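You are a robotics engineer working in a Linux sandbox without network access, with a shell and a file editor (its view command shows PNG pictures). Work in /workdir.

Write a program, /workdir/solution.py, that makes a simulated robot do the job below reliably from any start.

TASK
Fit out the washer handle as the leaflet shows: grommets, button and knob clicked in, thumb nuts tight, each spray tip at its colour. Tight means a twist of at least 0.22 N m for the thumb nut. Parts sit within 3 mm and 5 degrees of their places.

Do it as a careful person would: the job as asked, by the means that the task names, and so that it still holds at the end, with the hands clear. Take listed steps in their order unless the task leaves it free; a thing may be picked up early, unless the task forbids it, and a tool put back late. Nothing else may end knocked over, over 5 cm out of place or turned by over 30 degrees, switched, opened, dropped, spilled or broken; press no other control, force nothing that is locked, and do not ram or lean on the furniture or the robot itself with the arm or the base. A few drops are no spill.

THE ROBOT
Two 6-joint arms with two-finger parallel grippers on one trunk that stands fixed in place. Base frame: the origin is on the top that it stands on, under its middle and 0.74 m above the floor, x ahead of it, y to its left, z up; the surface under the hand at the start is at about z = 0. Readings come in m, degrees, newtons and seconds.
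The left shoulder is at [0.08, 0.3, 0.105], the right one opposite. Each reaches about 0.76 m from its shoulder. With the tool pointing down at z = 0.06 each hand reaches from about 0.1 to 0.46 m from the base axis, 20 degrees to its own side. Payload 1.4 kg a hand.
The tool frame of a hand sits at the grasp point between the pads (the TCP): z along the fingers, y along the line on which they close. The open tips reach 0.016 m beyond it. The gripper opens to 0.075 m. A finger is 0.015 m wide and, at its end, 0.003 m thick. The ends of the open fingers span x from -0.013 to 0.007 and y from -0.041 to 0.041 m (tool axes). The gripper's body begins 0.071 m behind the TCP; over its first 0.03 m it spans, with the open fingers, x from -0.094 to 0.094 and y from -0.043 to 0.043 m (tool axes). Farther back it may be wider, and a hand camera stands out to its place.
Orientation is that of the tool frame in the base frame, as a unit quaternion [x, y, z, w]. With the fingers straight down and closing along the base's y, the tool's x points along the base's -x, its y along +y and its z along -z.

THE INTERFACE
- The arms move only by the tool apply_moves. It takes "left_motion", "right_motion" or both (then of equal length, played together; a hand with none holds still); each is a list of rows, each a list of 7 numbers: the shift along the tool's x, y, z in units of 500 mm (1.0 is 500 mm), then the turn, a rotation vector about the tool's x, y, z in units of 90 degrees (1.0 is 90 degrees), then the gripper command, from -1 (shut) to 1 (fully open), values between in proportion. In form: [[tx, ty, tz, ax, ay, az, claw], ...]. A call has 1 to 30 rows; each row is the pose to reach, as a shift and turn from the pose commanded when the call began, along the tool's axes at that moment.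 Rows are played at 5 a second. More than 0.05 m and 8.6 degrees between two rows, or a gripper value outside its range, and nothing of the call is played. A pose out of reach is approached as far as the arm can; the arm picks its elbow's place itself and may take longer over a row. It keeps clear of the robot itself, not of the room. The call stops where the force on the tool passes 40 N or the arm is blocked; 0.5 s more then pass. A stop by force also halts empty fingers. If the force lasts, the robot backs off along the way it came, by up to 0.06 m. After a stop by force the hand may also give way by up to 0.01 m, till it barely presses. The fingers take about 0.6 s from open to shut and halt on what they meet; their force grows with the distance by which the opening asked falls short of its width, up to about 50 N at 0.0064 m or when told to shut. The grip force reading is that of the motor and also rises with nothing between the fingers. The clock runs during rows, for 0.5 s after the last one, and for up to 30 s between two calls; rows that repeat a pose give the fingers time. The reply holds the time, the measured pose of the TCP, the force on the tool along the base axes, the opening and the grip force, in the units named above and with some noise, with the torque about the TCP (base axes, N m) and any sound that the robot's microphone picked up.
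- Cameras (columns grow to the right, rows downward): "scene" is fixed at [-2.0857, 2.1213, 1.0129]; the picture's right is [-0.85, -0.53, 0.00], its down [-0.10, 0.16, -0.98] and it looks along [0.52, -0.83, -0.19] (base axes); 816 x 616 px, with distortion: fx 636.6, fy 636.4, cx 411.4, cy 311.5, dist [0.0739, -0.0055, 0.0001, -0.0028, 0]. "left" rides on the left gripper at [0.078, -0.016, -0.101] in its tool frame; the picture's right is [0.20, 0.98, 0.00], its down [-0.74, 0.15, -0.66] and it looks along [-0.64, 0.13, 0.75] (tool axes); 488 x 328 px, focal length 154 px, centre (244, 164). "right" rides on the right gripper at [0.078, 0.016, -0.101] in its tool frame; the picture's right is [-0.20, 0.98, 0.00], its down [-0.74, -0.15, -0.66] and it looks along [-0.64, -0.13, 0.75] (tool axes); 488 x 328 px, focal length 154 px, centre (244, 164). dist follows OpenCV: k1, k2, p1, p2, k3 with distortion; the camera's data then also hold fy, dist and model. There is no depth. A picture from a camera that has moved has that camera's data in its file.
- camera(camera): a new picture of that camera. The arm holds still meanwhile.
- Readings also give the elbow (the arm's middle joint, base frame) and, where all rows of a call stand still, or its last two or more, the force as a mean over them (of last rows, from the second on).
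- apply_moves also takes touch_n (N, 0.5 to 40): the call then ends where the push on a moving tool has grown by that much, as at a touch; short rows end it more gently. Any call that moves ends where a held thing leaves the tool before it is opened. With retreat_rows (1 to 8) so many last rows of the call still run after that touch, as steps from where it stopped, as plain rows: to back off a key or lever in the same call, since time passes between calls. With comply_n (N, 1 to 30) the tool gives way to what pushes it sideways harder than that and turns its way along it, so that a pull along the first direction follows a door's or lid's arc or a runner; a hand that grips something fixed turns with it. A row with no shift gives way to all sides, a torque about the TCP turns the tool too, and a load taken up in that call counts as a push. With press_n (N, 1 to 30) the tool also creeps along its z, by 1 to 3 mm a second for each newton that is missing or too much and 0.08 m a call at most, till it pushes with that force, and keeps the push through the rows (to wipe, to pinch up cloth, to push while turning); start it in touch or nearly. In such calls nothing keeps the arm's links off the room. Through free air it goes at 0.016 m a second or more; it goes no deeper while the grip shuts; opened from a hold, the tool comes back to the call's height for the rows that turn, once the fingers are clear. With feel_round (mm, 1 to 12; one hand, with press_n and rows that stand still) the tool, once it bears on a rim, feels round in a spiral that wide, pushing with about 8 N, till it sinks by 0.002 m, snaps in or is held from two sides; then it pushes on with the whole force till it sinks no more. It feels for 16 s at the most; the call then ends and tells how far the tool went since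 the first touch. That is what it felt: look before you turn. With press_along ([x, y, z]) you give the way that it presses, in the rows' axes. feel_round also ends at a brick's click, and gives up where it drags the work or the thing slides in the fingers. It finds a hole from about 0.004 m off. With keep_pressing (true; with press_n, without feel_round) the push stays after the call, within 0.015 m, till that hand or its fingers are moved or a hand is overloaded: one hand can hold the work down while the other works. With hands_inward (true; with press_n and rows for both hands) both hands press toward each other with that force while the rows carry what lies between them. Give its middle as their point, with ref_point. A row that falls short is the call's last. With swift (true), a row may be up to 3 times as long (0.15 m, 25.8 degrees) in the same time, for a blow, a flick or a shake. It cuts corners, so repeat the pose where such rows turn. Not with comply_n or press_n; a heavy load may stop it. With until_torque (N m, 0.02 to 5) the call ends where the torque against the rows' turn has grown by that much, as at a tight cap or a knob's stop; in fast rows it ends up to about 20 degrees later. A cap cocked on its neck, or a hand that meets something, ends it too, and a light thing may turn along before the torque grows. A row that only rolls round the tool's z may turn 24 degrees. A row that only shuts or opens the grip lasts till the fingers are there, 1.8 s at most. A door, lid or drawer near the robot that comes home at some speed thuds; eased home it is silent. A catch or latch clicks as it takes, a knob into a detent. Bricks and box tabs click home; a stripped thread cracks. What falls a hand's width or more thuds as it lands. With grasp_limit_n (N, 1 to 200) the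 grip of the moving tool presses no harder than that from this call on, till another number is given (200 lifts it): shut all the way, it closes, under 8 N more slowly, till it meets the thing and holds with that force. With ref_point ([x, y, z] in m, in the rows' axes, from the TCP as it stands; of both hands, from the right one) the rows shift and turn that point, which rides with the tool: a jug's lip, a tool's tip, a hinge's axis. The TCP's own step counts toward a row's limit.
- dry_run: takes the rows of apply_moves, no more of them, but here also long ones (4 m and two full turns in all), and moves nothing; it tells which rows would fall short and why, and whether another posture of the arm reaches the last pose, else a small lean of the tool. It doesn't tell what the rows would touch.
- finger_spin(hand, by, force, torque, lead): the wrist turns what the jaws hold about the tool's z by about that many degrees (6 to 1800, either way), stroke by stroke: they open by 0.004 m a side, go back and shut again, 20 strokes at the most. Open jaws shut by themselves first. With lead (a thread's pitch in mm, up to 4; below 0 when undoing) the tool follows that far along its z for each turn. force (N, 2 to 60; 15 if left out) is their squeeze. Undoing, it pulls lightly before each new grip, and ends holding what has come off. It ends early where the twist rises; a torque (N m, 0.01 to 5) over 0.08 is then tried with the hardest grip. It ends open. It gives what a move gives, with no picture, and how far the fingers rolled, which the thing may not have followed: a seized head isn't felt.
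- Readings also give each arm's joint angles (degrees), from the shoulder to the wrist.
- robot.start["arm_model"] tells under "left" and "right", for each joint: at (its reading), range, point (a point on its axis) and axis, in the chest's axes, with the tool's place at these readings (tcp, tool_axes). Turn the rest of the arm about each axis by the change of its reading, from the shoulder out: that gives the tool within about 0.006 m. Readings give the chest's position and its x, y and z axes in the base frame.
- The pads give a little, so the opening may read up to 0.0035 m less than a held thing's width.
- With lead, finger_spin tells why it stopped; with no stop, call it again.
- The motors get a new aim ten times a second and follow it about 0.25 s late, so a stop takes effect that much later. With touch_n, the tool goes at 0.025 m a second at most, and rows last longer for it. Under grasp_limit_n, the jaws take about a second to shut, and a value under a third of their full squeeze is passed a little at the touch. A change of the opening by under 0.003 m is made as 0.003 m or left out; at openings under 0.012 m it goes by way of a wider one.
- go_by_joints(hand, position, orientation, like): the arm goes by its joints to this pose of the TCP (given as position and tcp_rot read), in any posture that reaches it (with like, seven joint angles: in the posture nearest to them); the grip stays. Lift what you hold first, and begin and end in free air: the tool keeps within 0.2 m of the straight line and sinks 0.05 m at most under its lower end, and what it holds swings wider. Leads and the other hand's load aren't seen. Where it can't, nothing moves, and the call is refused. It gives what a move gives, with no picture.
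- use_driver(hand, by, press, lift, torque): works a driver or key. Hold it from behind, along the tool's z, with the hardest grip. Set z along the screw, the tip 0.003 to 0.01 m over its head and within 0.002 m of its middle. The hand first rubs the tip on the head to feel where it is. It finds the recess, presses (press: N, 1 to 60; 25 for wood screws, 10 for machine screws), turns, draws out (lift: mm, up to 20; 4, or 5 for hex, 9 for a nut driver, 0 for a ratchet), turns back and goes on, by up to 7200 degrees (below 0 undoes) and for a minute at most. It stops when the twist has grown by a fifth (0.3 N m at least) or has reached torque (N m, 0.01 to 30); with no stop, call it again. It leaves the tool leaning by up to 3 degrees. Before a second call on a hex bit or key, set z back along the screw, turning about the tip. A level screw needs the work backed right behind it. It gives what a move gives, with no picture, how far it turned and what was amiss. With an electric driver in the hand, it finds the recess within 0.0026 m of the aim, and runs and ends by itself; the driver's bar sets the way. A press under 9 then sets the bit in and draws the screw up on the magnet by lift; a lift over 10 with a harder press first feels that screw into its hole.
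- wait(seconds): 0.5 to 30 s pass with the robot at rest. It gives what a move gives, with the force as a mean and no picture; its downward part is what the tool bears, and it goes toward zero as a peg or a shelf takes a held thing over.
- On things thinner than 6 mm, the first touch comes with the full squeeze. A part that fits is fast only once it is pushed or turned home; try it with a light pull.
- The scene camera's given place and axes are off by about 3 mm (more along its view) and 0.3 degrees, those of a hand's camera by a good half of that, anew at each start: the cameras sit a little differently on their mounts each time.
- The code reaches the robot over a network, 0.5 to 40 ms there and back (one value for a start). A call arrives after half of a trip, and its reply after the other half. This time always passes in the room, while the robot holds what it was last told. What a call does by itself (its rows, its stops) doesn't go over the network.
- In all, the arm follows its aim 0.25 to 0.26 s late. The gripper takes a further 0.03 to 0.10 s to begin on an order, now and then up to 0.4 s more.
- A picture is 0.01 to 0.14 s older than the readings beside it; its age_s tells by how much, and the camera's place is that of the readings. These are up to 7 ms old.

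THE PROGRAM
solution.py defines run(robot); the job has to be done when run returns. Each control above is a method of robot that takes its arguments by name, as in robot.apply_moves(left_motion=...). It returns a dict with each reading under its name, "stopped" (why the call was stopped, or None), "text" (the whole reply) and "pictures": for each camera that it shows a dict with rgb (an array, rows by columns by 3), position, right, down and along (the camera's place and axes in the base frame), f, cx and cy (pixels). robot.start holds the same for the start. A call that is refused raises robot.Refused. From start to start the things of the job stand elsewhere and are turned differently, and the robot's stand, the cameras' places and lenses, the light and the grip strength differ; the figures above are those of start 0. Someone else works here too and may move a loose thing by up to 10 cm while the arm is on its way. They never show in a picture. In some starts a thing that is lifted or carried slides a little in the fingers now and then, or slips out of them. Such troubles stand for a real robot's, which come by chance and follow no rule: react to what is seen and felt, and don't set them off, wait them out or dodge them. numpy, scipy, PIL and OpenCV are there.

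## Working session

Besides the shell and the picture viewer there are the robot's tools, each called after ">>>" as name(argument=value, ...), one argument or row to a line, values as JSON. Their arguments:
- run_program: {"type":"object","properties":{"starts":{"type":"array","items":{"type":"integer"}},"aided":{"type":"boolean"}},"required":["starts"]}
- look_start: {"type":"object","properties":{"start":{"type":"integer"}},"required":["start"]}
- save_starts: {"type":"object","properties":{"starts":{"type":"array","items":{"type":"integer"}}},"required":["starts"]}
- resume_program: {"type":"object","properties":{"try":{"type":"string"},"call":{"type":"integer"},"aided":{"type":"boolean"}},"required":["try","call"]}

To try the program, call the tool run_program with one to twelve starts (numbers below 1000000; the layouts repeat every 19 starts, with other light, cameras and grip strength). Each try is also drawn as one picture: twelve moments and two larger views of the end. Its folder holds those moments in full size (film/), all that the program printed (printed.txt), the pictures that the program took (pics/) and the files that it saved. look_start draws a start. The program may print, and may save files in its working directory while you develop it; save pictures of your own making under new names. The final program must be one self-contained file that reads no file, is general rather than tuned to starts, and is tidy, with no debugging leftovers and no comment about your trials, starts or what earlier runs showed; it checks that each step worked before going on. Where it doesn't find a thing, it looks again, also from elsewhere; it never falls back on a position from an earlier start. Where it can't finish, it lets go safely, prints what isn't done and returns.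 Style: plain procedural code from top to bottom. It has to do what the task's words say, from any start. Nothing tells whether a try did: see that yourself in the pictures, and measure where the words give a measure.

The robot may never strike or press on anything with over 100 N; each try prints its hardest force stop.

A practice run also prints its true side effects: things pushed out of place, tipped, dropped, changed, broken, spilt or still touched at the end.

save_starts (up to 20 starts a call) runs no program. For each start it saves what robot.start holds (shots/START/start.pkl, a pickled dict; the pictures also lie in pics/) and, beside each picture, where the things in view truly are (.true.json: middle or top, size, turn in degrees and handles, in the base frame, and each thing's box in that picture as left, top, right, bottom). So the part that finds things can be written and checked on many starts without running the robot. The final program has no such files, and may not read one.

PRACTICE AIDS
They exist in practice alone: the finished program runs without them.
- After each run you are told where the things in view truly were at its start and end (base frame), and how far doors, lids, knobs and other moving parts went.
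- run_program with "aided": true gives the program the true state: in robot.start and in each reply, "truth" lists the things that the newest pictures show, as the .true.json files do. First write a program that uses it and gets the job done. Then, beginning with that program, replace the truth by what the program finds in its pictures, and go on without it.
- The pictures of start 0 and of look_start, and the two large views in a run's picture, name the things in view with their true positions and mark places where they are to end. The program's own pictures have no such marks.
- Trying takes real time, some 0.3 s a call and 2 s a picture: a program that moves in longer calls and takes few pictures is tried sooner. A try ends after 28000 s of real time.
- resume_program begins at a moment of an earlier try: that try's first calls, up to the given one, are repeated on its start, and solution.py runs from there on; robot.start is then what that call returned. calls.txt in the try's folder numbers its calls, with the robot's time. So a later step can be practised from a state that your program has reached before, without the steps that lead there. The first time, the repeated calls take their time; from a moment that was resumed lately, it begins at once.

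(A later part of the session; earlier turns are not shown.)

```bash
cd /workdir; cat src/p7_work.py
```

```text
# ---------------------------------------------------------------- keeping track of the loose parts

# Regions of the bench, each as x from, x to, y from, y to.
BESIDE_HANDLE = [(-0.23, 0.25, 0.2, 0.53), (-0.23, 0.25, -0.51, -0.2)]
ROUND_HANDLE = [(-0.25, 0.22, -0.2, 0.2)]
OUTSKIRTS = [(-0.33, 0.33, 0.53, 0.66), (-0.33, 0.2, -0.66, -0.51), (-0.33, -0.23, -0.53, 0.53), (0.25, 0.33, 0.2, 0.53)]


def drift_in(views):
    """The shift and turn on the bench by which the work frame would fit the panel, as pictures show it."""
    leeway = np.diag(np.array([0.004, 0.004, 1.5 * DEG]) ** 2)
    H, g = np.linalg.inv(leeway), np.zeros(3)
    for view in views:
        expected, J = view.pose, np.eye(6)[:, [0, 1, 5]]
        J[:3, 2] = cross(UP, expected[:3, 3])
        weight, hits, share = fit_camera(view, expected, view.doubt + J @ leeway @ J.T, (14, 9, 6, 4, 3, 2, 1.5), PANEL_EDGES)
        if hits > 60 and share > 0.5:
            weight = weight @ np.linalg.inv(np.eye(6) + view.doubt @ weight)
            H, g = H + J.T @ weight @ J, g + J.T @ weight @ step_between(expected, view.pose)
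    x, y, angle = np.linalg.solve(H, g)
    return frame([x, y, 0], rot_z(angle))


def realign():
    """The handle lies loose on its board. Measure how far it has been pushed, and move the work frame with it."""
    job.shaken, views = False, []
    for middle in (0.06, 0, -0.06):
        marks = np.array([(x, middle + y, PANEL_Z) for x in (-0.04, LABEL_X, 0.06) for y in (-0.05, 0, 0.05)])
        _, arm, pose = best_view(job.arms, marks, lambda arm, poses, seen: np.minimum(seen, 1).sum(1), (0.14, 0.2))
        if pose is not None and use(arm) and travel(arm, pose):
            views.append(snapshot(arm))
    drift = drift_in(views)
    note("realign", len(views), drift[:2, 3] * 1e3, "%.2f" % (drift[1, 0] / DEG), end=True)
    job.board = drift @ job.board
    for arm in job.arms:
        for model in (arm.model, arm.mean):
            base = drift @ base_frame(model)
            model[BASE] = np.r_[base[:3, 3], turn_of(base[:3, :3])]
        arm.sightings = [(q, lag, torque, drift @ seen, weight) for q, lag, torque, seen, weight in arm.sightings]
        arm.fix = np.eye(4)
    for part in job.parts:
        if part.pose is not None and not in_seat(part):
            part.pose = drift @ part.pose


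def lose(part):
    part.last, part.pose, part.fitted = middle_of(part), None, False


def refit(part, views):
    """Fit a loose part to new pictures, starting from where it was."""
    spread = STANDING if tilt_of(part.pose) < 3 * DEG else LYING * [0.6, 0.6, 0.4, 0.4, 0.4, 0.5]
    return fit_part(views, part.kind, part.pose, spread, FIXTURE + others_of(part))


def take_stock(regions, first_views=()):
    """Look over some regions, forget the parts that are gone from their places and find the missing ones."""
    job.unexplored = [box(*region, 0, 0.075) for region in regions]
    views = [*first_views] + [view for region in regions for view in survey(spots_in(region[:2], region[2:]))]
    job.unexplored = []
    if first_views:
        balance_colours(views)
    for part in job.parts:
        near = part.pose is not None and not part.fitted and views_of(middle_of(part), part.kind.radius, views)
        if near and not in_seat(part):
            fit = refit(part, near)
            if fit.seen > 30 and fit.share < 0.3:
                lose(part)
    find_parts(views, regions)
    note("stock", len(views), "missing", [part.kind.name for part in job.parts if part.pose is None], end=True)


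def search_near(place):
    x, y = np.clip(place[:2], [-0.2, -0.55], [0.15, 0.55])
    take_stock([(x - 0.125, x + 0.125, y - 0.125, y + 0.125)])


def close_views(place, radius):
    """Two pictures of a place from close by and from different sides."""
    targets, views = place + circle(0, 0, 0, radius, 1)[::2, :3], []

    def merit(arm, poses, seen):
        ways = unit((poses @ arm.mount)[:, :3, 3] - place)
        apart = [norm(ways - unit(view.pose[:3, 3] - place)) / 0.8 for view in views]
        return seen.mean(1) * (seen > 0).mean(1) * np.min(apart + [np.ones(len(ways))], 0)

    for _ in range(4):
        view = len(views) < 2 and look_from(*best_view(job.arms, targets, merit, (0.12, 0.2))[1:])
        views += [view] if view else []
    return views


def examine(part):
    """Make sure from close by how a loose part lies."""
    place, kind = middle_of(part), part.kind
    views, covers = close_views(place, kind.radius), FIXTURE + others_of(part)
    part.sure = True
    if views:
        fits = [identify(views, [kind], place, 0.012, covers, 0.8)] + [refit(part, views)] * (kind is not KNOB)
        fit = max(filter(None, fits), key=lambda fit: fit.rank, default=None)
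        note("examine", kind.name, *(["%.2f" % fit.share, middle_of(fit) * 1e3, "t%.0f" % (tilt_of(fit.pose) / DEG)] if fit else []), view=views[-1], tag="exam", fit=fit and (kind.name, fit.pose), end=True)
        if fit and fit.share > 0.42:
            part.pose = fit.pose
        else:
            lose(part)


# ---------------------------------------------------------------- picking up and setting down

# How far a part may be from where it is thought to be: when just gripped, when carried, and after a slip.
GRIPPED = np.r_[0.0015, 0.0015, 0.0004, [2.5 * DEG] * 3]
CARRIED = np.r_[0.0004, 0.0004, 0.0008, [1 * DEG] * 3]
SLID = np.r_[0.0004, 0.0004, 0.002, [1.5 * DEG] * 3]
SWUNG = np.r_[0.0004, 0.0004, 0.002, [4.5 * DEG] * 3]
# A grommet stays round only in a very light grip.
RUBBER_OPENING = 0.0234
# Where to aim in turn until a part enters: in mm away from the camera and across its view.
ENTRY_SEARCH = [(0, 0), (-1, 0), (0.8, 0), (-0.4, 0.9), (-0.4, -0.9), (-2, 0), (1.8, 0), (0, 0)]


def held_pose(arm):
    return tool_pose(arm) @ arm.grip


def fit_held(view, kind, tool, grip, covers, swings):
    """Fit a held part to a picture. Where it doesn't sit as it did, try the ways in which it may have slipped."""
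    fits = [fit_part([view], kind, tool @ grip, CARRIED, covers)]
    moved = norm(middle_of(fits[0]) - apply(tool @ grip, kind.middle)) > 0.0015
    for pitch, slide in itertools.product(swings, (-0.003, 0.003, -0.007)):
        if pitch == 0 and moved or max(fit.share for fit in fits) < (0.35 if pitch else 0.55):
            swing = frame([0, 0, 0.011], rot_y(pitch * DEG)) @ frame([0, 0, -0.011])
            start = shifted(tool @ swing @ grip, slide * UP)
            fits.append(fit_part([view], kind, start, SWUNG if pitch else SLID, covers))
            fits[-1].rank -= (0.02 if moved else 0.12) + 0.012 * abs(pitch)
    return max(fits, key=lambda fit: fit.rank)


def see_in_hand(arm, free=True):
    """Take a picture and measure how the held part sits between the pads. Gives whether it is there.

    Unless the part hangs free, the arm is bent and too little of the part shows to tell that it has swung.
    """
    if arm.held is None:
        return False
    part, view = arm.held, look(arm, free)
    tool = tool_pose(arm)
    fit = fit_held(view, part.kind, tool, arm.first_grip, FIXTURE + others_of(part), (0, -14, 14) if free else (0,))
    slip = step_between(tool @ arm.first_grip @ frame(part.kind.middle), fit.pose @ frame(part.kind.middle))
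    slipped = norm(slip[:3]) > 0.002 or norm(slip[3:]) > 6 * DEG
    note("hand %.2f" % fit.share, *[slip[:3] * 1e3, "%.0f" % (norm(slip[3:]) / DEG)] * int(slipped or norm(slip[:3]) > 0.0006), *["SLIP"] * int(slipped), view=view, tag="hand", fit=(part.kind.name, fit.pose))
    if fit.share > 0.3:
        arm.grip = inverse(tool) @ fit.pose
        arm.first_grip = arm.grip if slipped and fit.share > 0.5 else arm.first_grip
    elif part.kind is GROMMET:
        # The jaws stand where they were told to, so only the picture tells that a grommet is gone.
        note("GONE")
        part.last = tool[:3, 3] if part.last is None else part.last
        let_go(arm)
    return arm.held is not None


def jaws(arm, opening):
    """Set the jaws with the arm relaxed, so that it neither drags the part nor jumps when it lets go."""
    play(arm, [arm.q] * 2, opening)


def back_off(arm, rise=0.04):
    return move_straight(arm, above(arm, tool_pose(arm), rise))


def let_go(arm):
    arm.held = None
    play(arm, [arm.q] * 2)
    set_grip(arm, arm.width + SPARE_WIDTH + 0.002)
    back_off(arm)


def pick_up(part, move):
    """Look at a part once more from close by, grip it and lift it. Gives whether it is in the hand."""
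    arm, kind = move.arm, part.kind
    arm.failures.append(move.tool)
    if not use(arm) or not travel(arm, above(arm, move.tool, 0.04), move.width + SPARE_WIDTH + 0.003):
        note("NO WAY to pick")
        return False
    view = look(arm)
    fit = refit(part, [view])
    note("pick", kind.name, arm.name, "%.1f" % move.cost, "lean%.0f" % (np.arccos(-move.tool[2, 2]) / DEG), "%.2f" % fit.share, (middle_of(fit) - middle_of(part)) * 1e3, view=view, tag="pick", fit=(kind.name, fit.pose))
    if fit.share < 0.4 and fit.seen > 20:
        part.sure = False
        examine(part)
        return False
    turned = fit.pose[:3, :3] @ part.pose[:3, :3].T if kind.turns else aligning(part.pose[:3, 2], fit.pose[:3, 2])
    tool = frame(middle_of(fit), turned) @ frame(-middle_of(part)) @ move.tool
    part.pose = fit.pose
    if approach(arm, tool):
        settle(arm, tool, tries=8)
    miss = step_between(tool, tool_pose(arm))[:3]
    there = norm(miss[:2]) < 0.004 and -0.0045 < miss[2] < 0.0025
    note("e", miss * 1e3)
    if there:
        jaws(arm, RUBBER_OPENING if kind is GROMMET else 0.0)
        note("w%.1f" % (arm.width * 1e3))
    if not there or abs(arm.width - move.width) > 0.006:
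        set_grip(arm, move.width + SPARE_WIDTH)
        back_off(arm)
        part.sure = False
        return False
    view = look(arm, False)
    grip = inverse(tool_pose(arm)) @ tool @ move.grip
    grip = shifted(grip, [0, (apply(move.grip, kind.centre) - apply(grip, kind.centre))[1], 0])
    fit = fit_part([view], kind, tool_pose(arm) @ grip, GRIPPED, FIXTURE + others_of(part))
    note("grip %.2f" % fit.share, (middle_of(fit) - apply(tool_pose(arm) @ grip, kind.middle)) * 1e3, view=view, tag="grip", fit=(kind.name, fit.pose))
    arm.grip = arm.first_grip = inverse(tool_pose(arm)) @ fit.pose if fit.share > 0.4 else grip
    arm.held, part.origin, part.pose, part.last = part, part.pose, None, None
    back_off(arm, 0.035)
    if kind is GROMMET and not see_in_hand(arm):
        part.pose, part.last, part.sure = part.origin, None, False
    if arm.held:
        arm.failures.pop()
    return arm.held is part


def lower(arm, point, height):
    """Bring a point of the tool to a height with the shoulder alone, so that nothing else slips."""
    return adjust(arm, touchdown(arm, point, height)[0] - arm.q)


def enter(arm, seat, depth):
    """Line the held part up over its hole or post and lower it until it has entered."""
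    kind, entry = arm.held.kind, shifted(seat, depth * UP)
    keyed = kind.turns == 1
    enough = 0.0025 if kind is GROMMET else 0.0033 if keyed or kind is NUT else 0.0048
    if not travel(arm, poses_of(arm, [over(arm, entry @ inverse(arm.grip), 0.01)])[0]):
        note("NO WAY to enter")
        return False
    searched, unsettled = 0, 0
    while searched < len(ENTRY_SEARCH) and unsettled < 5 and see_in_hand(arm):
        sight = entry[:3, 3] - (tool_pose(arm) @ arm.mount)[:3, 3]
        aim = shifted(entry, rot_z(np.arctan2(sight[1], sight[0])) @ [*ENTRY_SEARCH[searched], 0] / 1000)
        off = settle(arm, aim @ inverse(arm.grip), arm.grip[:3, 3], 0.007, 0.0003, 0.003, 2 * DEG, 0.5 * DEG * keyed, 8)
        if off > 0.001:
            note("OFF %.1f" % (off * 1e3))
            unsettled += 1
            if unsettled % 2 == 0:
                back_off(arm, 0.006)
            continue
        lower(arm, arm.grip[:3, 3], entry[2, 3] - 2.3 * enough)
        see_in_hand(arm, False)
        note("enter", (held_pose(arm)[:3, 3] - entry[:3, 3]) * 1e3, "t%.1f" % (tilt_of(held_pose(arm)) / DEG))
        if kind is not GROMMET and arm.held and 0.0008 < entry[2, 3] - held_pose(arm)[2, 3] < enough:
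            play(arm, [pushing(arm, shifted(tool_pose(arm), -0.002 * UP), 6, entry[:3, 3])] * 2)
            see_in_hand(arm, False)
            note("urged", (held_pose(arm)[:3, 3] - entry[:3, 3]) * 1e3)
        if not arm.held or held_pose(arm)[2, 3] < entry[2, 3] - enough:
            return arm.held is not None
        searched += 1
        lower(arm, arm.grip[:3, 3], entry[2, 3] + 0.008)
    job.shaken = True
    return False


def set_down(arm, options):
    """Let the held part go in the handiest of some stopovers. Gives whether that worked."""
    part = arm.held
    poses = np.array([turns_at(part.kind, option.pose) for option in options])
    costs = reach_table(arm, part, shifted_up(poses.reshape(-1, 4, 4), 0.002), False)[1].reshape(poses.shape[:2])
    k, n = np.unravel_index(np.argmin(costs + [[option.cost] for option in options]), costs.shape)
    option, pose = options[k], poses[k, n]
    note("down", *option.state[:2] if option.state else "O", pose[:3, 3] * 1e3, "t%.0f" % (tilt_of(pose) / DEG), "%.1f" % costs[k, n])
    if not np.isfinite(costs[k, n]):
        return False
    if option.depth:
        there = enter(arm, pose, option.depth)
    else:
        there = travel(arm, shifted(pose, 0.025 * UP) @ inverse(arm.grip))
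        see_in_hand(arm)
    if not there or not arm.held:
        arm.failures.append(pose @ inverse(arm.grip))
        return False
    approach(arm, pose @ inverse(arm.grip))
    if held_pose(arm)[2, 3] > pose[2, 3] + 0.0015:
        lower(arm, arm.grip[:3, 3], pose[2, 3])
    let_go(arm)
    part.pose, part.sure = option.rest @ inverse(option.pose) @ pose, option.cost == 0 and tilt_of(pose) < DEG
    return True


def put_aside(arm):
    """Free the hand of its part: at a stopover, where the part came from, or else as it hangs."""
    for attempt in range(5):
        if arm.held:
            kind, origin = arm.held.kind, shifted(arm.held.origin, 0.002 * UP)
            options = [option for option in stopovers(arm.held, origin)
                       if option.rest[2, 2] > -0.9 and not (attempt and option.depth)]
            for option in options:
                option.cost += 6 * (option.rest[2, 2] < 0.9)
            options += [Record(pose=T, rest=T, depth=0.0, cost=8.0, state=None) for T in pick_poses(kind, origin)]
            for spot, heading, pitch in itertools.product(stations(arm.held), range(0, 360, 30), (0, 20)):
                T = standing_at(kind, spot, tool_axes(heading * DEG, pitch * DEG) @ arm.grip[:3, :3])
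                options.append(Record(pose=T, rest=T, depth=0.0, cost=14.0, state=None))
            set_down(arm, options)
    if arm.held:
        part = arm.held
        move_straight(arm, shifted(tool_pose(arm), (drop_height(apply(held_pose(arm), part.kind.skin)) + 0.001) * UP))
        part.last = held_pose(arm)[:3, 3]
        let_go(arm)


# ---------------------------------------------------------------- fitting

CLICKING = [GROMMET, BUTTON, KNOB]
NUT_TRAVEL = 0.006


def entry_depth(part):
    """How far a part still has to sink when it first meets its hole or its post."""
    kind = part.kind
    if kind.turns == 1 or kind is NUT:
        return PANEL_Z + 0.021 - part.seat[2, 3]
    return 0.011 if kind is KNOB else 0.016 if kind in TIPS else PANEL_Z - part.seat[2, 3]


def in_seat(part):
    """Whether a part stands in its hole or on its post, if not yet all the way down."""
    off = part.pose[:3, 3] - part.seat[:3, 3]
    turned = part.kind.turns == 1 and part.pose[0, 0] < np.cos(5 * DEG)
    return norm(off[:2]) < 0.003 and off[2] < entry_depth(part) - 0.0015 and tilt_of(part.pose) < 9 * DEG and not turned


def stack_of(part):
    """The parts that share a part's place on the panel, from the bottom up."""
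    return [other for other in job.parts if norm((other.seat - part.seat)[:2, 3]) < 0.001]


def cocked_fit(part, views, covers):
    """The best fit of a part that has caught askew in the mouth of its hole."""
    middle = apply(part.seat, part.kind.middle + entry_depth(part) / 2 * UP)
    starts = [frame(middle, rot_z(way * DEG) @ rot_y(tilt * DEG)) @ frame(-part.kind.middle)
              for tilt in (25, 60) for way in range(0, 360, 60)]
    return max((fit_part(views, part.kind, start, LYING * [0.5, 0.5, 1, 1, 1, 1], covers) for start in starts),
               key=lambda fit: fit.share)


def see_in_seat(part, views):
    """Fit a part to pictures of its seat. Gives how far above the seat it is, or None if it isn't in it."""
    if not views:
        return None
    slack = 0.0007 if part.kind.turns == 1 else 0.00025
    spread, covers = np.r_[slack, slack, 0.003, 2 * DEG, 2 * DEG, 15 * DEG], FIXTURE + others_of(part)
    starts = [shifted(part.seat, rise * UP) for rise in np.arange(0, entry_depth(part) + 0.002, 0.004)]
    starts += [start @ frame([0, 0, 0], rot_z(30 * DEG)) for start in starts if part.kind is NUT]
    fit = max((fit_part(views, part.kind, start, spread, covers) for start in starts), key=lambda fit: fit.share)
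    if part.kind in CLICKING and not part.clicked and fit.share < 0.68:
        cocked = cocked_fit(part, views, covers)
        if cocked.share > max(fit.share + 0.1, 0.5) and tilt_of(cocked.pose) > 12 * DEG:
            fit, part.pose = cocked, cocked.pose
    rise = fit.pose[2, 3] - part.seat[2, 3]
    note("seen%d %.2f" % (len(views), fit.share), (fit.pose[:3, 3] - part.seat[:3, 3]) * 1e3, "t%.0f" % (tilt_of(fit.pose) / DEG), view=views[0], tag="done", fit=(part.kind.name, fit.pose))
    if fit.share < 0.33 or rise < -0.003 or not in_seat(Record(kind=part.kind, pose=fit.pose, seat=part.seat)):
        return None
    part.pose = fit.pose
    return rise


def check_seat(part, views, limit=0.0018):
    """As see_in_seat, but with a second look from elsewhere unless the part shows to be down to the limit."""
    rise = see_in_seat(part, views)
    if rise is None or rise > limit:
        rise = see_in_seat(part, close_views(apply(part.seat, part.kind.middle), part.kind.radius))
    return rise


def press(arm, part, tool, point, forces):
    """Push down harder and harder, or until the part snaps home, then ease off."""
    for force in forces:
        if part.clicked or not play(arm, [pushing(arm, tool, force, point)] * 2):
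            break
        note("%d:%.1f" % (force, (tool_pose(arm)[2, 3] - tool[2, 3]) * 1e3))
        if force == forces[0]:
            tool = shifted(tool, np.clip(tool_pose(arm)[2, 3] - tool[2, 3], -0.003, 0.008) * UP)
    play(arm, [joints_for(arm, tool)] * 2)


def insert(arm):
    """Put the held part into its seat, press it and let it go. Gives whether it went in."""
    part, kind = arm.held, arm.held.kind
    costs = seat_costs(arm, part, False)
    seat = seat_poses(part)[costs.argmin()]
    if not np.isfinite(costs.min()) or not enter(arm, seat, entry_depth(part)):
        arm.failures.append(seat @ inverse(arm.grip))
        note("NOT ENTERED %.1f" % costs.min())
        return False
    seat = shifted(seat, (NUT_TRAVEL if kind is NUT else 0.002 if kind is GROMMET else 0) * UP)
    forces = (4, 9, 13, 17) if kind is KNOB else (4, 8) if kind in TIPS else (2,) if kind is GROMMET else (4,)
    for twist in np.array([0, 1.5, -1.5, 3, -3, 5, -5]) * DEG:
        tool = seat @ frame([0, 0, 0], rot_z(twist)) @ inverse(arm.grip)
        if twist:
            move_straight(arm, shifted(tool, 0.013 * UP), 0.004)
            settle(arm, shifted(tool, 0.013 * UP), arm.grip[:3, 3], across=0.001, height=0.003, yaw=0.4 * DEG)
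        move_straight(arm, tool, 0.004)
        press(arm, part, tool, apply(held_pose(arm), kind.centre), forces)
        if kind.turns != 1 or not see_in_hand(arm, False) or apply(held_pose(arm), [0.03, 0, 0])[2] < seat[2, 3] + 0.004:
            break
    part.pose, part.last = seat, None
    let_go(arm)
    return True


def push_home(part):
    """Press a part down in its seat with the fingertips, by way of the part that stands in it if there is one."""
    upper = [other for other in stack_of(part) if other.pose is not None and in_seat(other)][-1]
    top, rise = apply(upper.seat, upper.kind.height * UP), max(part.pose[2, 3] - part.seat[2, 3], 0)
    turns = [tool_axes(heading * DEG, pitch * DEG) for heading in range(0, 360, 15) for pitch in (-12, 0, 12, 24, 36)]
    tools = np.array([frame(top + 0.008 * UP - axes @ [0.0005, 0, 0.008], axes) for axes in turns])
    width = 0.015 if upper.kind is GROMMET else 0.004
    costs = np.array([tool_costs(arm, tools, np.full(len(tools), width - SPARE_WIDTH), surroundings(arm, upper), True)
                      + arm.parked for arm in job.arms])
    side, k = np.unravel_index(costs.argmin(), costs.shape)
    arm, tool = job.arms[side], tools[k]
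    arm.failures.append(tool)
    if np.isfinite(costs.min()) and use(arm) and travel(arm, shifted(tool, (0.014 + rise) * UP), width):
        look(arm)
        if settle(arm, tool, (0, 0, FINGER_END), 0.01 + rise, 0.0008, 0.004) < 0.003:
            lower(arm, (0, 0, 0), tool[2, 3])
            note("push")
            press(arm, part, tool, top, (5, 11, 16, 20, 24, 28)[:5 + part.pushes] if part.kind in CLICKING else (4, 8, 12))
        back_off(arm)
    part.pushes += 1
    if part.clicked:
        arm.failures.pop()


# ---------------------------------------------------------------- turning a thumb nut

NUT_OPENING, THREAD_PITCH, FREE_TURNS, TIGHT_TWIST = 0.046, 0.001, 5.1, 0.38


def turning_tool(part, heading, rise):
    """The tool on a nut, leaning so that the wrist stands over the stud and the fingers clear the bracket."""
    axes = tool_axes(heading, np.arctan2(*-HAND_LINK[::2]))
    return frame(part.seat[:3, 3] + (rise + 0.012) * UP - axes @ [0, 0, 0.011], axes)


def plan_strokes(part):
    """The arm, the heading at which each stroke begins and the stroke's length, a multiple of the nut's lobes."""
    headings, plans = np.arange(0, -480, -10) * DEG, []
    tools = np.array([turning_tool(part, heading, 0.0) for heading in headings])
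    for arm in job.arms:
        solids = surroundings(arm, part)
        costs = tool_costs(arm, tools, np.full(len(tools), NUT_OPENING - SPARE_WIDTH), solids, True) + arm.parked
        costs[room(arm, tools, NUT_OPENING, solids, tips=0.006) < 0.006] = np.inf
        plans += [(costs[k:k + count + 1].max() + 18 / count, arm, headings[k], count * 10 * DEG)
                  for k in range(36) for count in (6, 12)]
    return min(plans, key=lambda plan: plan[0])


def twist_of(arm):
    """The clockwise twist that the wrist puts on what it holds, from how far it trails its aim."""
    return (-step_between(chain(arm.side, arm.q)[2], chain(arm.side, arm.aim)[2])[5] - 0.9 * DEG) * STIFFNESS[5]


def stroke(arm, part, heading, length, rise, twists):
    """Turn the held nut clockwise, in smaller steps as it nears its seat and once it bites.

    Gives by how much the twist has grown over that of the free nut, or None if the arm was stopped.
    """
    angle, free, grown = 0.0, np.median(twists) if len(twists) > 5 else 0.0, [0.0, 0.0]
    stride = length if part.turned + length < FREE_TURNS * 2 * np.pi else 20 * DEG
    while angle < length - 1e-6 and min(grown[-2:]) < TIGHT_TWIST:
        step = min(stride if grown[-1] < 0.14 else 4 * DEG, length - angle)
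        angles = np.linspace(angle, angle + step, 2 + int(step / (7.6 * DEG)))[1:]
        part.turned += step
        if not follow(arm, [turning_tool(part, heading - a, rise) for a in angles]):
            return None
        twists.append(twist_of(arm))
        angle, grown = angle + step, grown + [twists[-1] - free]
    note("%.2f" % grown[-1])
    return min(grown[-2:])


def tighten(part):
    """Run a nut down its stud, stroke by stroke. Gives whether it came tight."""
    cost, arm, heading, length = plan_strokes(part)
    rise, twist, twists = max(NUT_TRAVEL - THREAD_PITCH * part.turned / (2 * np.pi), 0), None, []
    note("strokes", arm.name, "%.1f %.0f %.0f" % (cost, heading / DEG, length / DEG))
    start = turning_tool(part, heading, rise)
    if np.isfinite(cost) and use(arm) and travel(arm, shifted(start, 0.03 * UP), NUT_OPENING):
        look(arm)
        approach(arm, start)
        for count in range(int(9 * 2 * np.pi / length)):
            if settle(arm, turning_tool(part, heading, rise), across=0.003, height=0.003) > 0.005:
                break
            jaws(arm, 0.0)
            twist = stroke(arm, part, heading, length, rise, twists) if arm.width > 0.026 else None
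            jaws(arm, NUT_OPENING)
            if twist is None or twist >= TIGHT_TWIST:
                break
            if count % 4 == 3:
                look(arm, False)
            rise = max(rise - THREAD_PITCH * length / (2 * np.pi), 0)
            if not follow(arm, [turning_tool(part, heading - a, rise) for a in np.arange(length, -1e-6, -7.5 * DEG)[1:]]):
                break
        back_off(arm)
        job.shaken = True
        note("free %.2f" % np.median(twists or [0]))
    if twist is None or twist < TIGHT_TWIST:
        arm.failures.append(turning_tool(part, heading - length / 2, 0.0))
        return False
    return True
```

```bash
cd /workdir; cat src/p8_run.py; cat src/p4_parts.py
```

```text
# ---------------------------------------------------------------- the job, step by step


def glance(part, slant=0.0):
    """A picture of a part that has just been worked on, if the hand's camera sees it at a slant from where it is."""
    views = views_of(middle_of(part), part.kind.radius, [look(arm) for arm in job.arms if not arm.parked])
    return [view for view in views if norm(unit(view.pose[:3, 3] - middle_of(part))[:2]) > slant]


def fasten(part):
    """Check a part that has been put in its seat, and push or turn it home if it needs that."""
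    kind = part.kind
    if not part.clicked:
        if kind is NUT or kind in CLICKING and part.pushes == 0:
            rise = check_seat(part, glance(part), 0.009 if kind is NUT else 0.004)
        else:
            rise = check_seat(part, [] if kind in CLICKING else glance(part, 0.22))
        if rise is None:
            examine(part)
        elif kind is NUT:
            part.fitted = tighten(part)
        elif (part.pushes >= 3 and rise < 0.0006) if kind in CLICKING else rise < 0.0022:
            part.fitted = True
        elif kind.turns != 1:
            push_home(part)
    if part.fitted or part.clicked:
        part.pose, part.fitted = part.seat, True


def loose_like(part):
    """The loose parts whose places are known and that would do for this part's seat, the plainest first."""
    alike = [other for other in job.parts if other.kind is part.kind and not other.fitted and other.pose is not None
             and (other is part or not in_seat(other))]
    return sorted(alike, key=lambda other: (tilt_of(other.pose) > 3 * DEG) + norm(middle_of(other) - part.seat[:3, 3]))


def exchange(part, other):
    for name in ("pose", "last", "sure"):
        vars(part)[name], vars(other)[name] = vars(other)[name], vars(part)[name]


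def choose_move(part):
    """Of like parts, take the one that is easiest to bring to this seat. Gives the plan for it."""
    best = None
    for other in loose_like(part):
        exchange(part, other)
        move = plan_move(part)
        exchange(part, other)
        if move and (best is None or move.cost < best[0].cost):
            best = move, other
        if best and best[0].cost < 4:
            break
    if best:
        exchange(part, best[1])
    return best and best[0]


def find_again(part):
    """Search for parts that went missing: near where they were, and for this one farther and farther round."""
    for lost in job.parts:
        if lost.pose is None and lost.last is not None:
            place, lost.last = lost.last, None
            search_near(place)
    for regions in (BESIDE_HANDLE, ROUND_HANDLE, OUTSKIRTS, BESIDE_HANDLE + ROUND_HANDLE):
        if not loose_like(part):
            take_stock(regions)
    return bool(loose_like(part))


def carry(part, move):
    """Pick a part up and take it to its seat or to the next stopover."""
    arm = move.arm
    if pick_up(part, move):
        part.pushes, part.turned, part.clicked = 0, 0.0, False
        if not (set_down(arm, move.stopovers) if move.stopovers else insert(arm)):
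            put_aside(arm)


def out_of_time():
    return job.reply["clock"] > 6000


def bring_home(part):
    """Fit one part, whatever has become of it."""
    stuck = 0
    for attempt in range(20):
        note(end=True)
        if job.shaken:
            realign()
        if part.fitted or out_of_time() or not find_again(part):
            return
        if part.pose is not None and in_seat(part) and stuck < (1 if part.kind.turns == 1 else 4):
            fasten(part)
            stuck += 1
            continue
        if not ready_for(part):
            return
        move = choose_move(part)
        if move is None:
            note("NO PLAN", part.kind.name)
            other = loose_like(part)[0]
            if other.sure and attempt > 2:
                return
            search_near(middle_of(other)) if other.sure else examine(other)
        elif not part.sure:
            examine(part)
        elif part.kind is NUT and stuck:
            return
        else:
            stuck = 0
            carry(part, move)


def inspect():
    """Look the handle over once more and strike off the parts that are no longer in their places."""
    views = survey(spots_in((-0.08, 0.09), (-0.17, 0.18)), 1.6)
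    for part in job.parts:
        if part.fitted and part.kind is not GROMMET:
            note(part.kind.name)
            rise = check_seat(part, views_of(middle_of(part), part.kind.radius, views))
            part.fitted = rise is not None and rise < 0.0025
            if rise is None:
                lose(part)
    note(end=True)


def ready_for(part):
    """Whether what lies under a part is in place."""
    return stack_of(part)[0] is part or stack_of(part)[0].fitted


def run(robot):
    views = begin(robot)
    if not views:
        print("Nothing is done: the handle was not found.")
        return
    take_stock(BESIDE_HANDLE, views)
    views.clear()
    for patience in (1, 2, 3):
        while due := [part for part in job.parts if not part.fitted and part.failures < patience and ready_for(part)]:
            bring_home(due[0])
            due[0].failures += not due[0].fitted and ready_for(due[0])
            note("==", due[0].kind.name, due[0].fitted, round(job.reply["clock"]), end=True)
        inspect()
        if all(part.fitted for part in job.parts):
            break
    for arm in job.arms:
        put_aside(arm)
        park(arm)
    missing = [part.kind.name for part in job.parts if not part.fitted]
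    print("Not done: " + ", ".join(missing) + "." if missing else "All parts are fitted.")
# ---------------------------------------------------------------- the parts' shapes

PAINTS = TIP_COLOURS + ["orange", "lime", "black", "grey", "brass", "steel", "hole", "other"]
RED, YELLOW, GREEN, WHITE, BLUE, ORANGE, LIME, BLACK, GREY, BRASS, STEEL, HOLE, OTHER = range(len(PAINTS))


def faced(edges, left, right, paints, sharp):
    """Edges with the normals and paints of the faces to their left and right, and whether they show as creases."""
    columns = [np.broadcast_to(column, (len(edges), np.shape(column)[-1])) for column in (left, right, paints, [sharp])]
    return np.hstack([edges] + columns)


def lathe(profile, lobes=0.0, sides=36):
    """The edges of a turned body. The profile runs from bottom to top as (radius, height, paint above) in mm."""
    angles = np.arange(sides) * 2 * np.pi / sides
    rings = []
    for radius, height, _ in profile:
        radius = radius - lobes * (radius > 12) * (1 - np.cos(6 * angles)) / 2
        rings.append(np.c_[radius * np.cos(angles), radius * np.sin(angles), height + 0 * angles] / 1000)
    normals = [unit(cross(np.roll(a + b, -1, 0) - a - b, np.roll(b - a, -1, 0) + b - a) * 1e6)
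               for a, b in zip(rings, rings[1:])]
    edges = []
    for k, (a, b) in enumerate(zip(rings, rings[1:])):
        paint = profile[k][2]
        for share in segment([0, 0, 0], [1, 0, 0], 0.0022 / norm(b - a)[0])[:, 0]:
            if abs(b - a)[0, 2] > 0.0012:
                edges.append(faced(np.c_[a + share * (b - a), unit(b - a)], np.roll(normals[k], 1, 0), normals[k],
                                   [paint, paint], 0))
        if k:
            chord = np.roll(a, -1, 0) - a
            ring = faced(np.c_[a + chord / 2, unit(chord)], normals[k], normals[k - 1], [paint, profile[k - 1][2]],
                         paint != profile[k - 1][2])
            edges.append(ring[::max(1, int(0.0022 / norm(chord).mean()))])
    return np.vstack(edges)


def block_edges(blocks):
    """The edges of a body made of boxes, without those where two boxes join flush."""
    edges = []
    for n, block in enumerate(blocks):
        for k, i, j in itertools.product(range(3), (-1, 1), (-1, 1)):
            along, left, right = np.eye(3)[k], i * np.eye(3)[(k + 1) % 3], j * np.eye(3)[(k + 2) % 3]
            along, half = along * i * j, (block.high - block.low) / 2
            middle = block.low + half + (left + right) * half
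            row = segment(middle - along * (half - 0.001), middle + along * (half - 0.001), 0.0035)
            outside = [row[:, :3] + 0.0005 * (a - b) for a, b in ((left, right), (right, left))]
            free = np.all([distance_to(other, points) > 0 for other in blocks for points in outside], 0)
            edges.append(faced(row[free], left, right, [block.paint] * 2, n < 2))
    return np.vstack(edges)


def make_kind(name, solids, edges, skin, turns):
    """A kind of part. Turns tells how often it repeats round its axis; zero for a round one."""
    volumes = [np.prod(solid.high - solid.low) for solid in solids]
    centre = np.average([(solid.low + solid.high) / 2 for solid in solids], 0, volumes)
    faces, rests = ConvexHull(skin).equations, [UP]
    for face in faces:
        foot = centre - (face[:3] @ centre + face[3]) * face[:3]
        up = -face[:3] if turns == 1 else np.array([norm(face[:2]), 0, -face[2]])
        if (faces[:, :3] @ foot + faces[:, 3]).max() < 1e-6 and max(rest @ up for rest in rests) < np.cos(9 * DEG):
            rests.append(up)
    low, high = skin.min(0), skin.max(0)
    middle = (low + high) / 2 * ([1, 1, 1] if turns == 1 else UP)
    return Record(name=name, solids=solids, edges=edges, skin=skin, turns=turns, rests=rests, centre=centre,
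                  middle=middle, height=high[2], radius=norm(skin - middle).max(), paint=solids[np.argmax(volumes)].paint)


def turned_kind(name, profile, lobes=0.0):
    steps = [(a, b) for a, b in zip(profile, profile[1:]) if b[1] - a[1] > 0.9]
    solids = [drum((a[0] + b[0] - lobes * (a[0] > 12)) / 2000, a[1] / 1000, b[1] / 1000, a[2]) for a, b in steps]
    skin = np.vstack([circle(0, 0, z / 1000, r / 1000, r * 5.2e-4)[:, :3] for r, z, paint in profile
                      if r > 2.9 and paint != HOLE])
    return make_kind(name, solids, lathe(profile, lobes), skin, 6 if lobes else 0)


def bracket_kind(name, paint, blocks):
    """A plate with two holes, the one for the stud at its origin, and blocks (in mm) on its far end."""
    blocks = [box(*np.array(block) / 1000, paint) for block in [(-18, 64, -16, 16, 0, 7.8)] + blocks]
    edges = [block_edges(blocks)]
    for x in (0, PIN_X - STUD_X):
        edges.append(faced(circle(x, 0, blocks[0].high[2], 0.0035, 0.0018), UP, UP, [HOLE, paint], 1))
        edges.append(faced(circle(x, 0, 0, 0.0035, 0.0018), -UP, -UP, [paint, HOLE], 1))
    corners = [corner for block in blocks for corner in itertools.product(*zip(block.low, block.high))]
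    return make_kind(name, blocks, np.vstack(edges), np.vstack([corners, edges[0][::5, :3]]), 1)


TIPS = [turned_kind(TIP_COLOURS[paint] + " spray tip", [
    (0, 0, BRASS), (4.6, 0, BRASS), (5.5, 1.5, BRASS), (5.5, 16, paint), (10.2, 16, paint), (10.3, 29, paint),
    (8.8, 34, paint), (2.8, 34, STEEL), (0, 34, STEEL)]) for paint in range(5)]
CLEANER = turned_kind("tip cleaner", [(0, 0, STEEL), (3, 0, STEEL), (3, 17.7, ORANGE), (7.4, 17.7, ORANGE),
                                      (7.4, 38, ORANGE), (5, 42, ORANGE), (0, 42, ORANGE)])
GROMMET = turned_kind("grommet", [(0, 0, HOLE), (6, 0, BLACK), (9.3, 0, BLACK), (9.4, 7.8, BLACK), (13.5, 7.8, BLACK),
                                  (13.5, 15, BLACK), (6, 15, HOLE), (0, 15, HOLE)])
NUT = turned_kind("thumb nut", [(0, 0, HOLE), (3, 0, BLACK), (9.9, 0, BLACK), (9.9, 6, BLACK), (15.8, 6, BLACK),
                                (17, 7.5, BLACK), (17, 15.4, BLACK), (14.3, 18, BLACK), (0, 18, BLACK)], 2.7)
BUTTON = turned_kind("stop button", [(0, 0, BLACK), (9.8, 0, BLACK), (9.8, 10, BLACK), (13.4, 10, BLACK), (13.4, 18, BLACK),
                                     (10.8, 18, RED), (10.8, 21.5, RED), (5, 23.3, RED), (0, 23.3, RED)])
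KNOB = turned_kind("soap knob", [(0, 0, HOLE), (3.3, 0, BLUE), (15, 0, BLUE), (14.9, 16, BLUE), (12.9, 18, BLUE),
                                 (0, 18, BLUE)])
HOOK = bracket_kind("hose hook", LIME, [(54.3, 64, -15.8, 15.8, 7.8, 55), (64, 84, -15.8, 15.8, 48, 55)])
HOLDER = bracket_kind("gun holder", GREY, [(52.2, 64, -21.5, 21.5, 7.8, 19), (53, 63, -21.3, -13.5, 19, 51.3),
                                           (53, 63, 13.5, 21.3, 19, 51.3)])


def outline(view, kind, pose, covers=()):
    """A part's edges as a camera would see them, with the paints to their left and right."""
    eye = apply(inverse(pose), view.pose[:3, 3])
    rays = unit(eye - kind.edges[:, :3])
    facing = np.sum(kind.edges[:, 6:12].reshape(-1, 2, 3) * rays[:, None], -1)
    front = facing > 0
    keep = (front[:, 0] != front[:, 1]) | ((facing > 0.22).all(1) & (kind.edges[:, 14] > 0))
    edges, front, rays = kind.edges[keep], front[keep], rays[keep]
    beside = edges[:, :3] + unit(cross(rays, edges[:, 3:6])) * np.where(front[:, :1], -0.0007, 0.0007)
    nearest, behind = np.full(len(edges), np.inf), np.full(len(edges), OTHER)
    for solid in kind.solids:
        enter, leave = ray_spans(solid, beside, -rays, 0.0003)
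        first = (leave > enter) & (enter < nearest)
        nearest, behind = np.where(first, enter, nearest), np.where(first, solid.paint, behind)
    paints = np.where(front, edges[:, 12:14], behind[:, None]).astype(int)
    points = apply(pose, edges[:, :3])
    keep = (nearest > -0.004) & ((paints[:, 0] != paints[:, 1]) | (edges[:, 14] > 0))
    keep &= norm(cross(rays, edges[:, 3:6])) > 0.3
    keep[keep] = ~hidden(points[keep], view.pose[:3, 3], covers, 0.0006)
    return edges[keep, :6], paints[keep]
```

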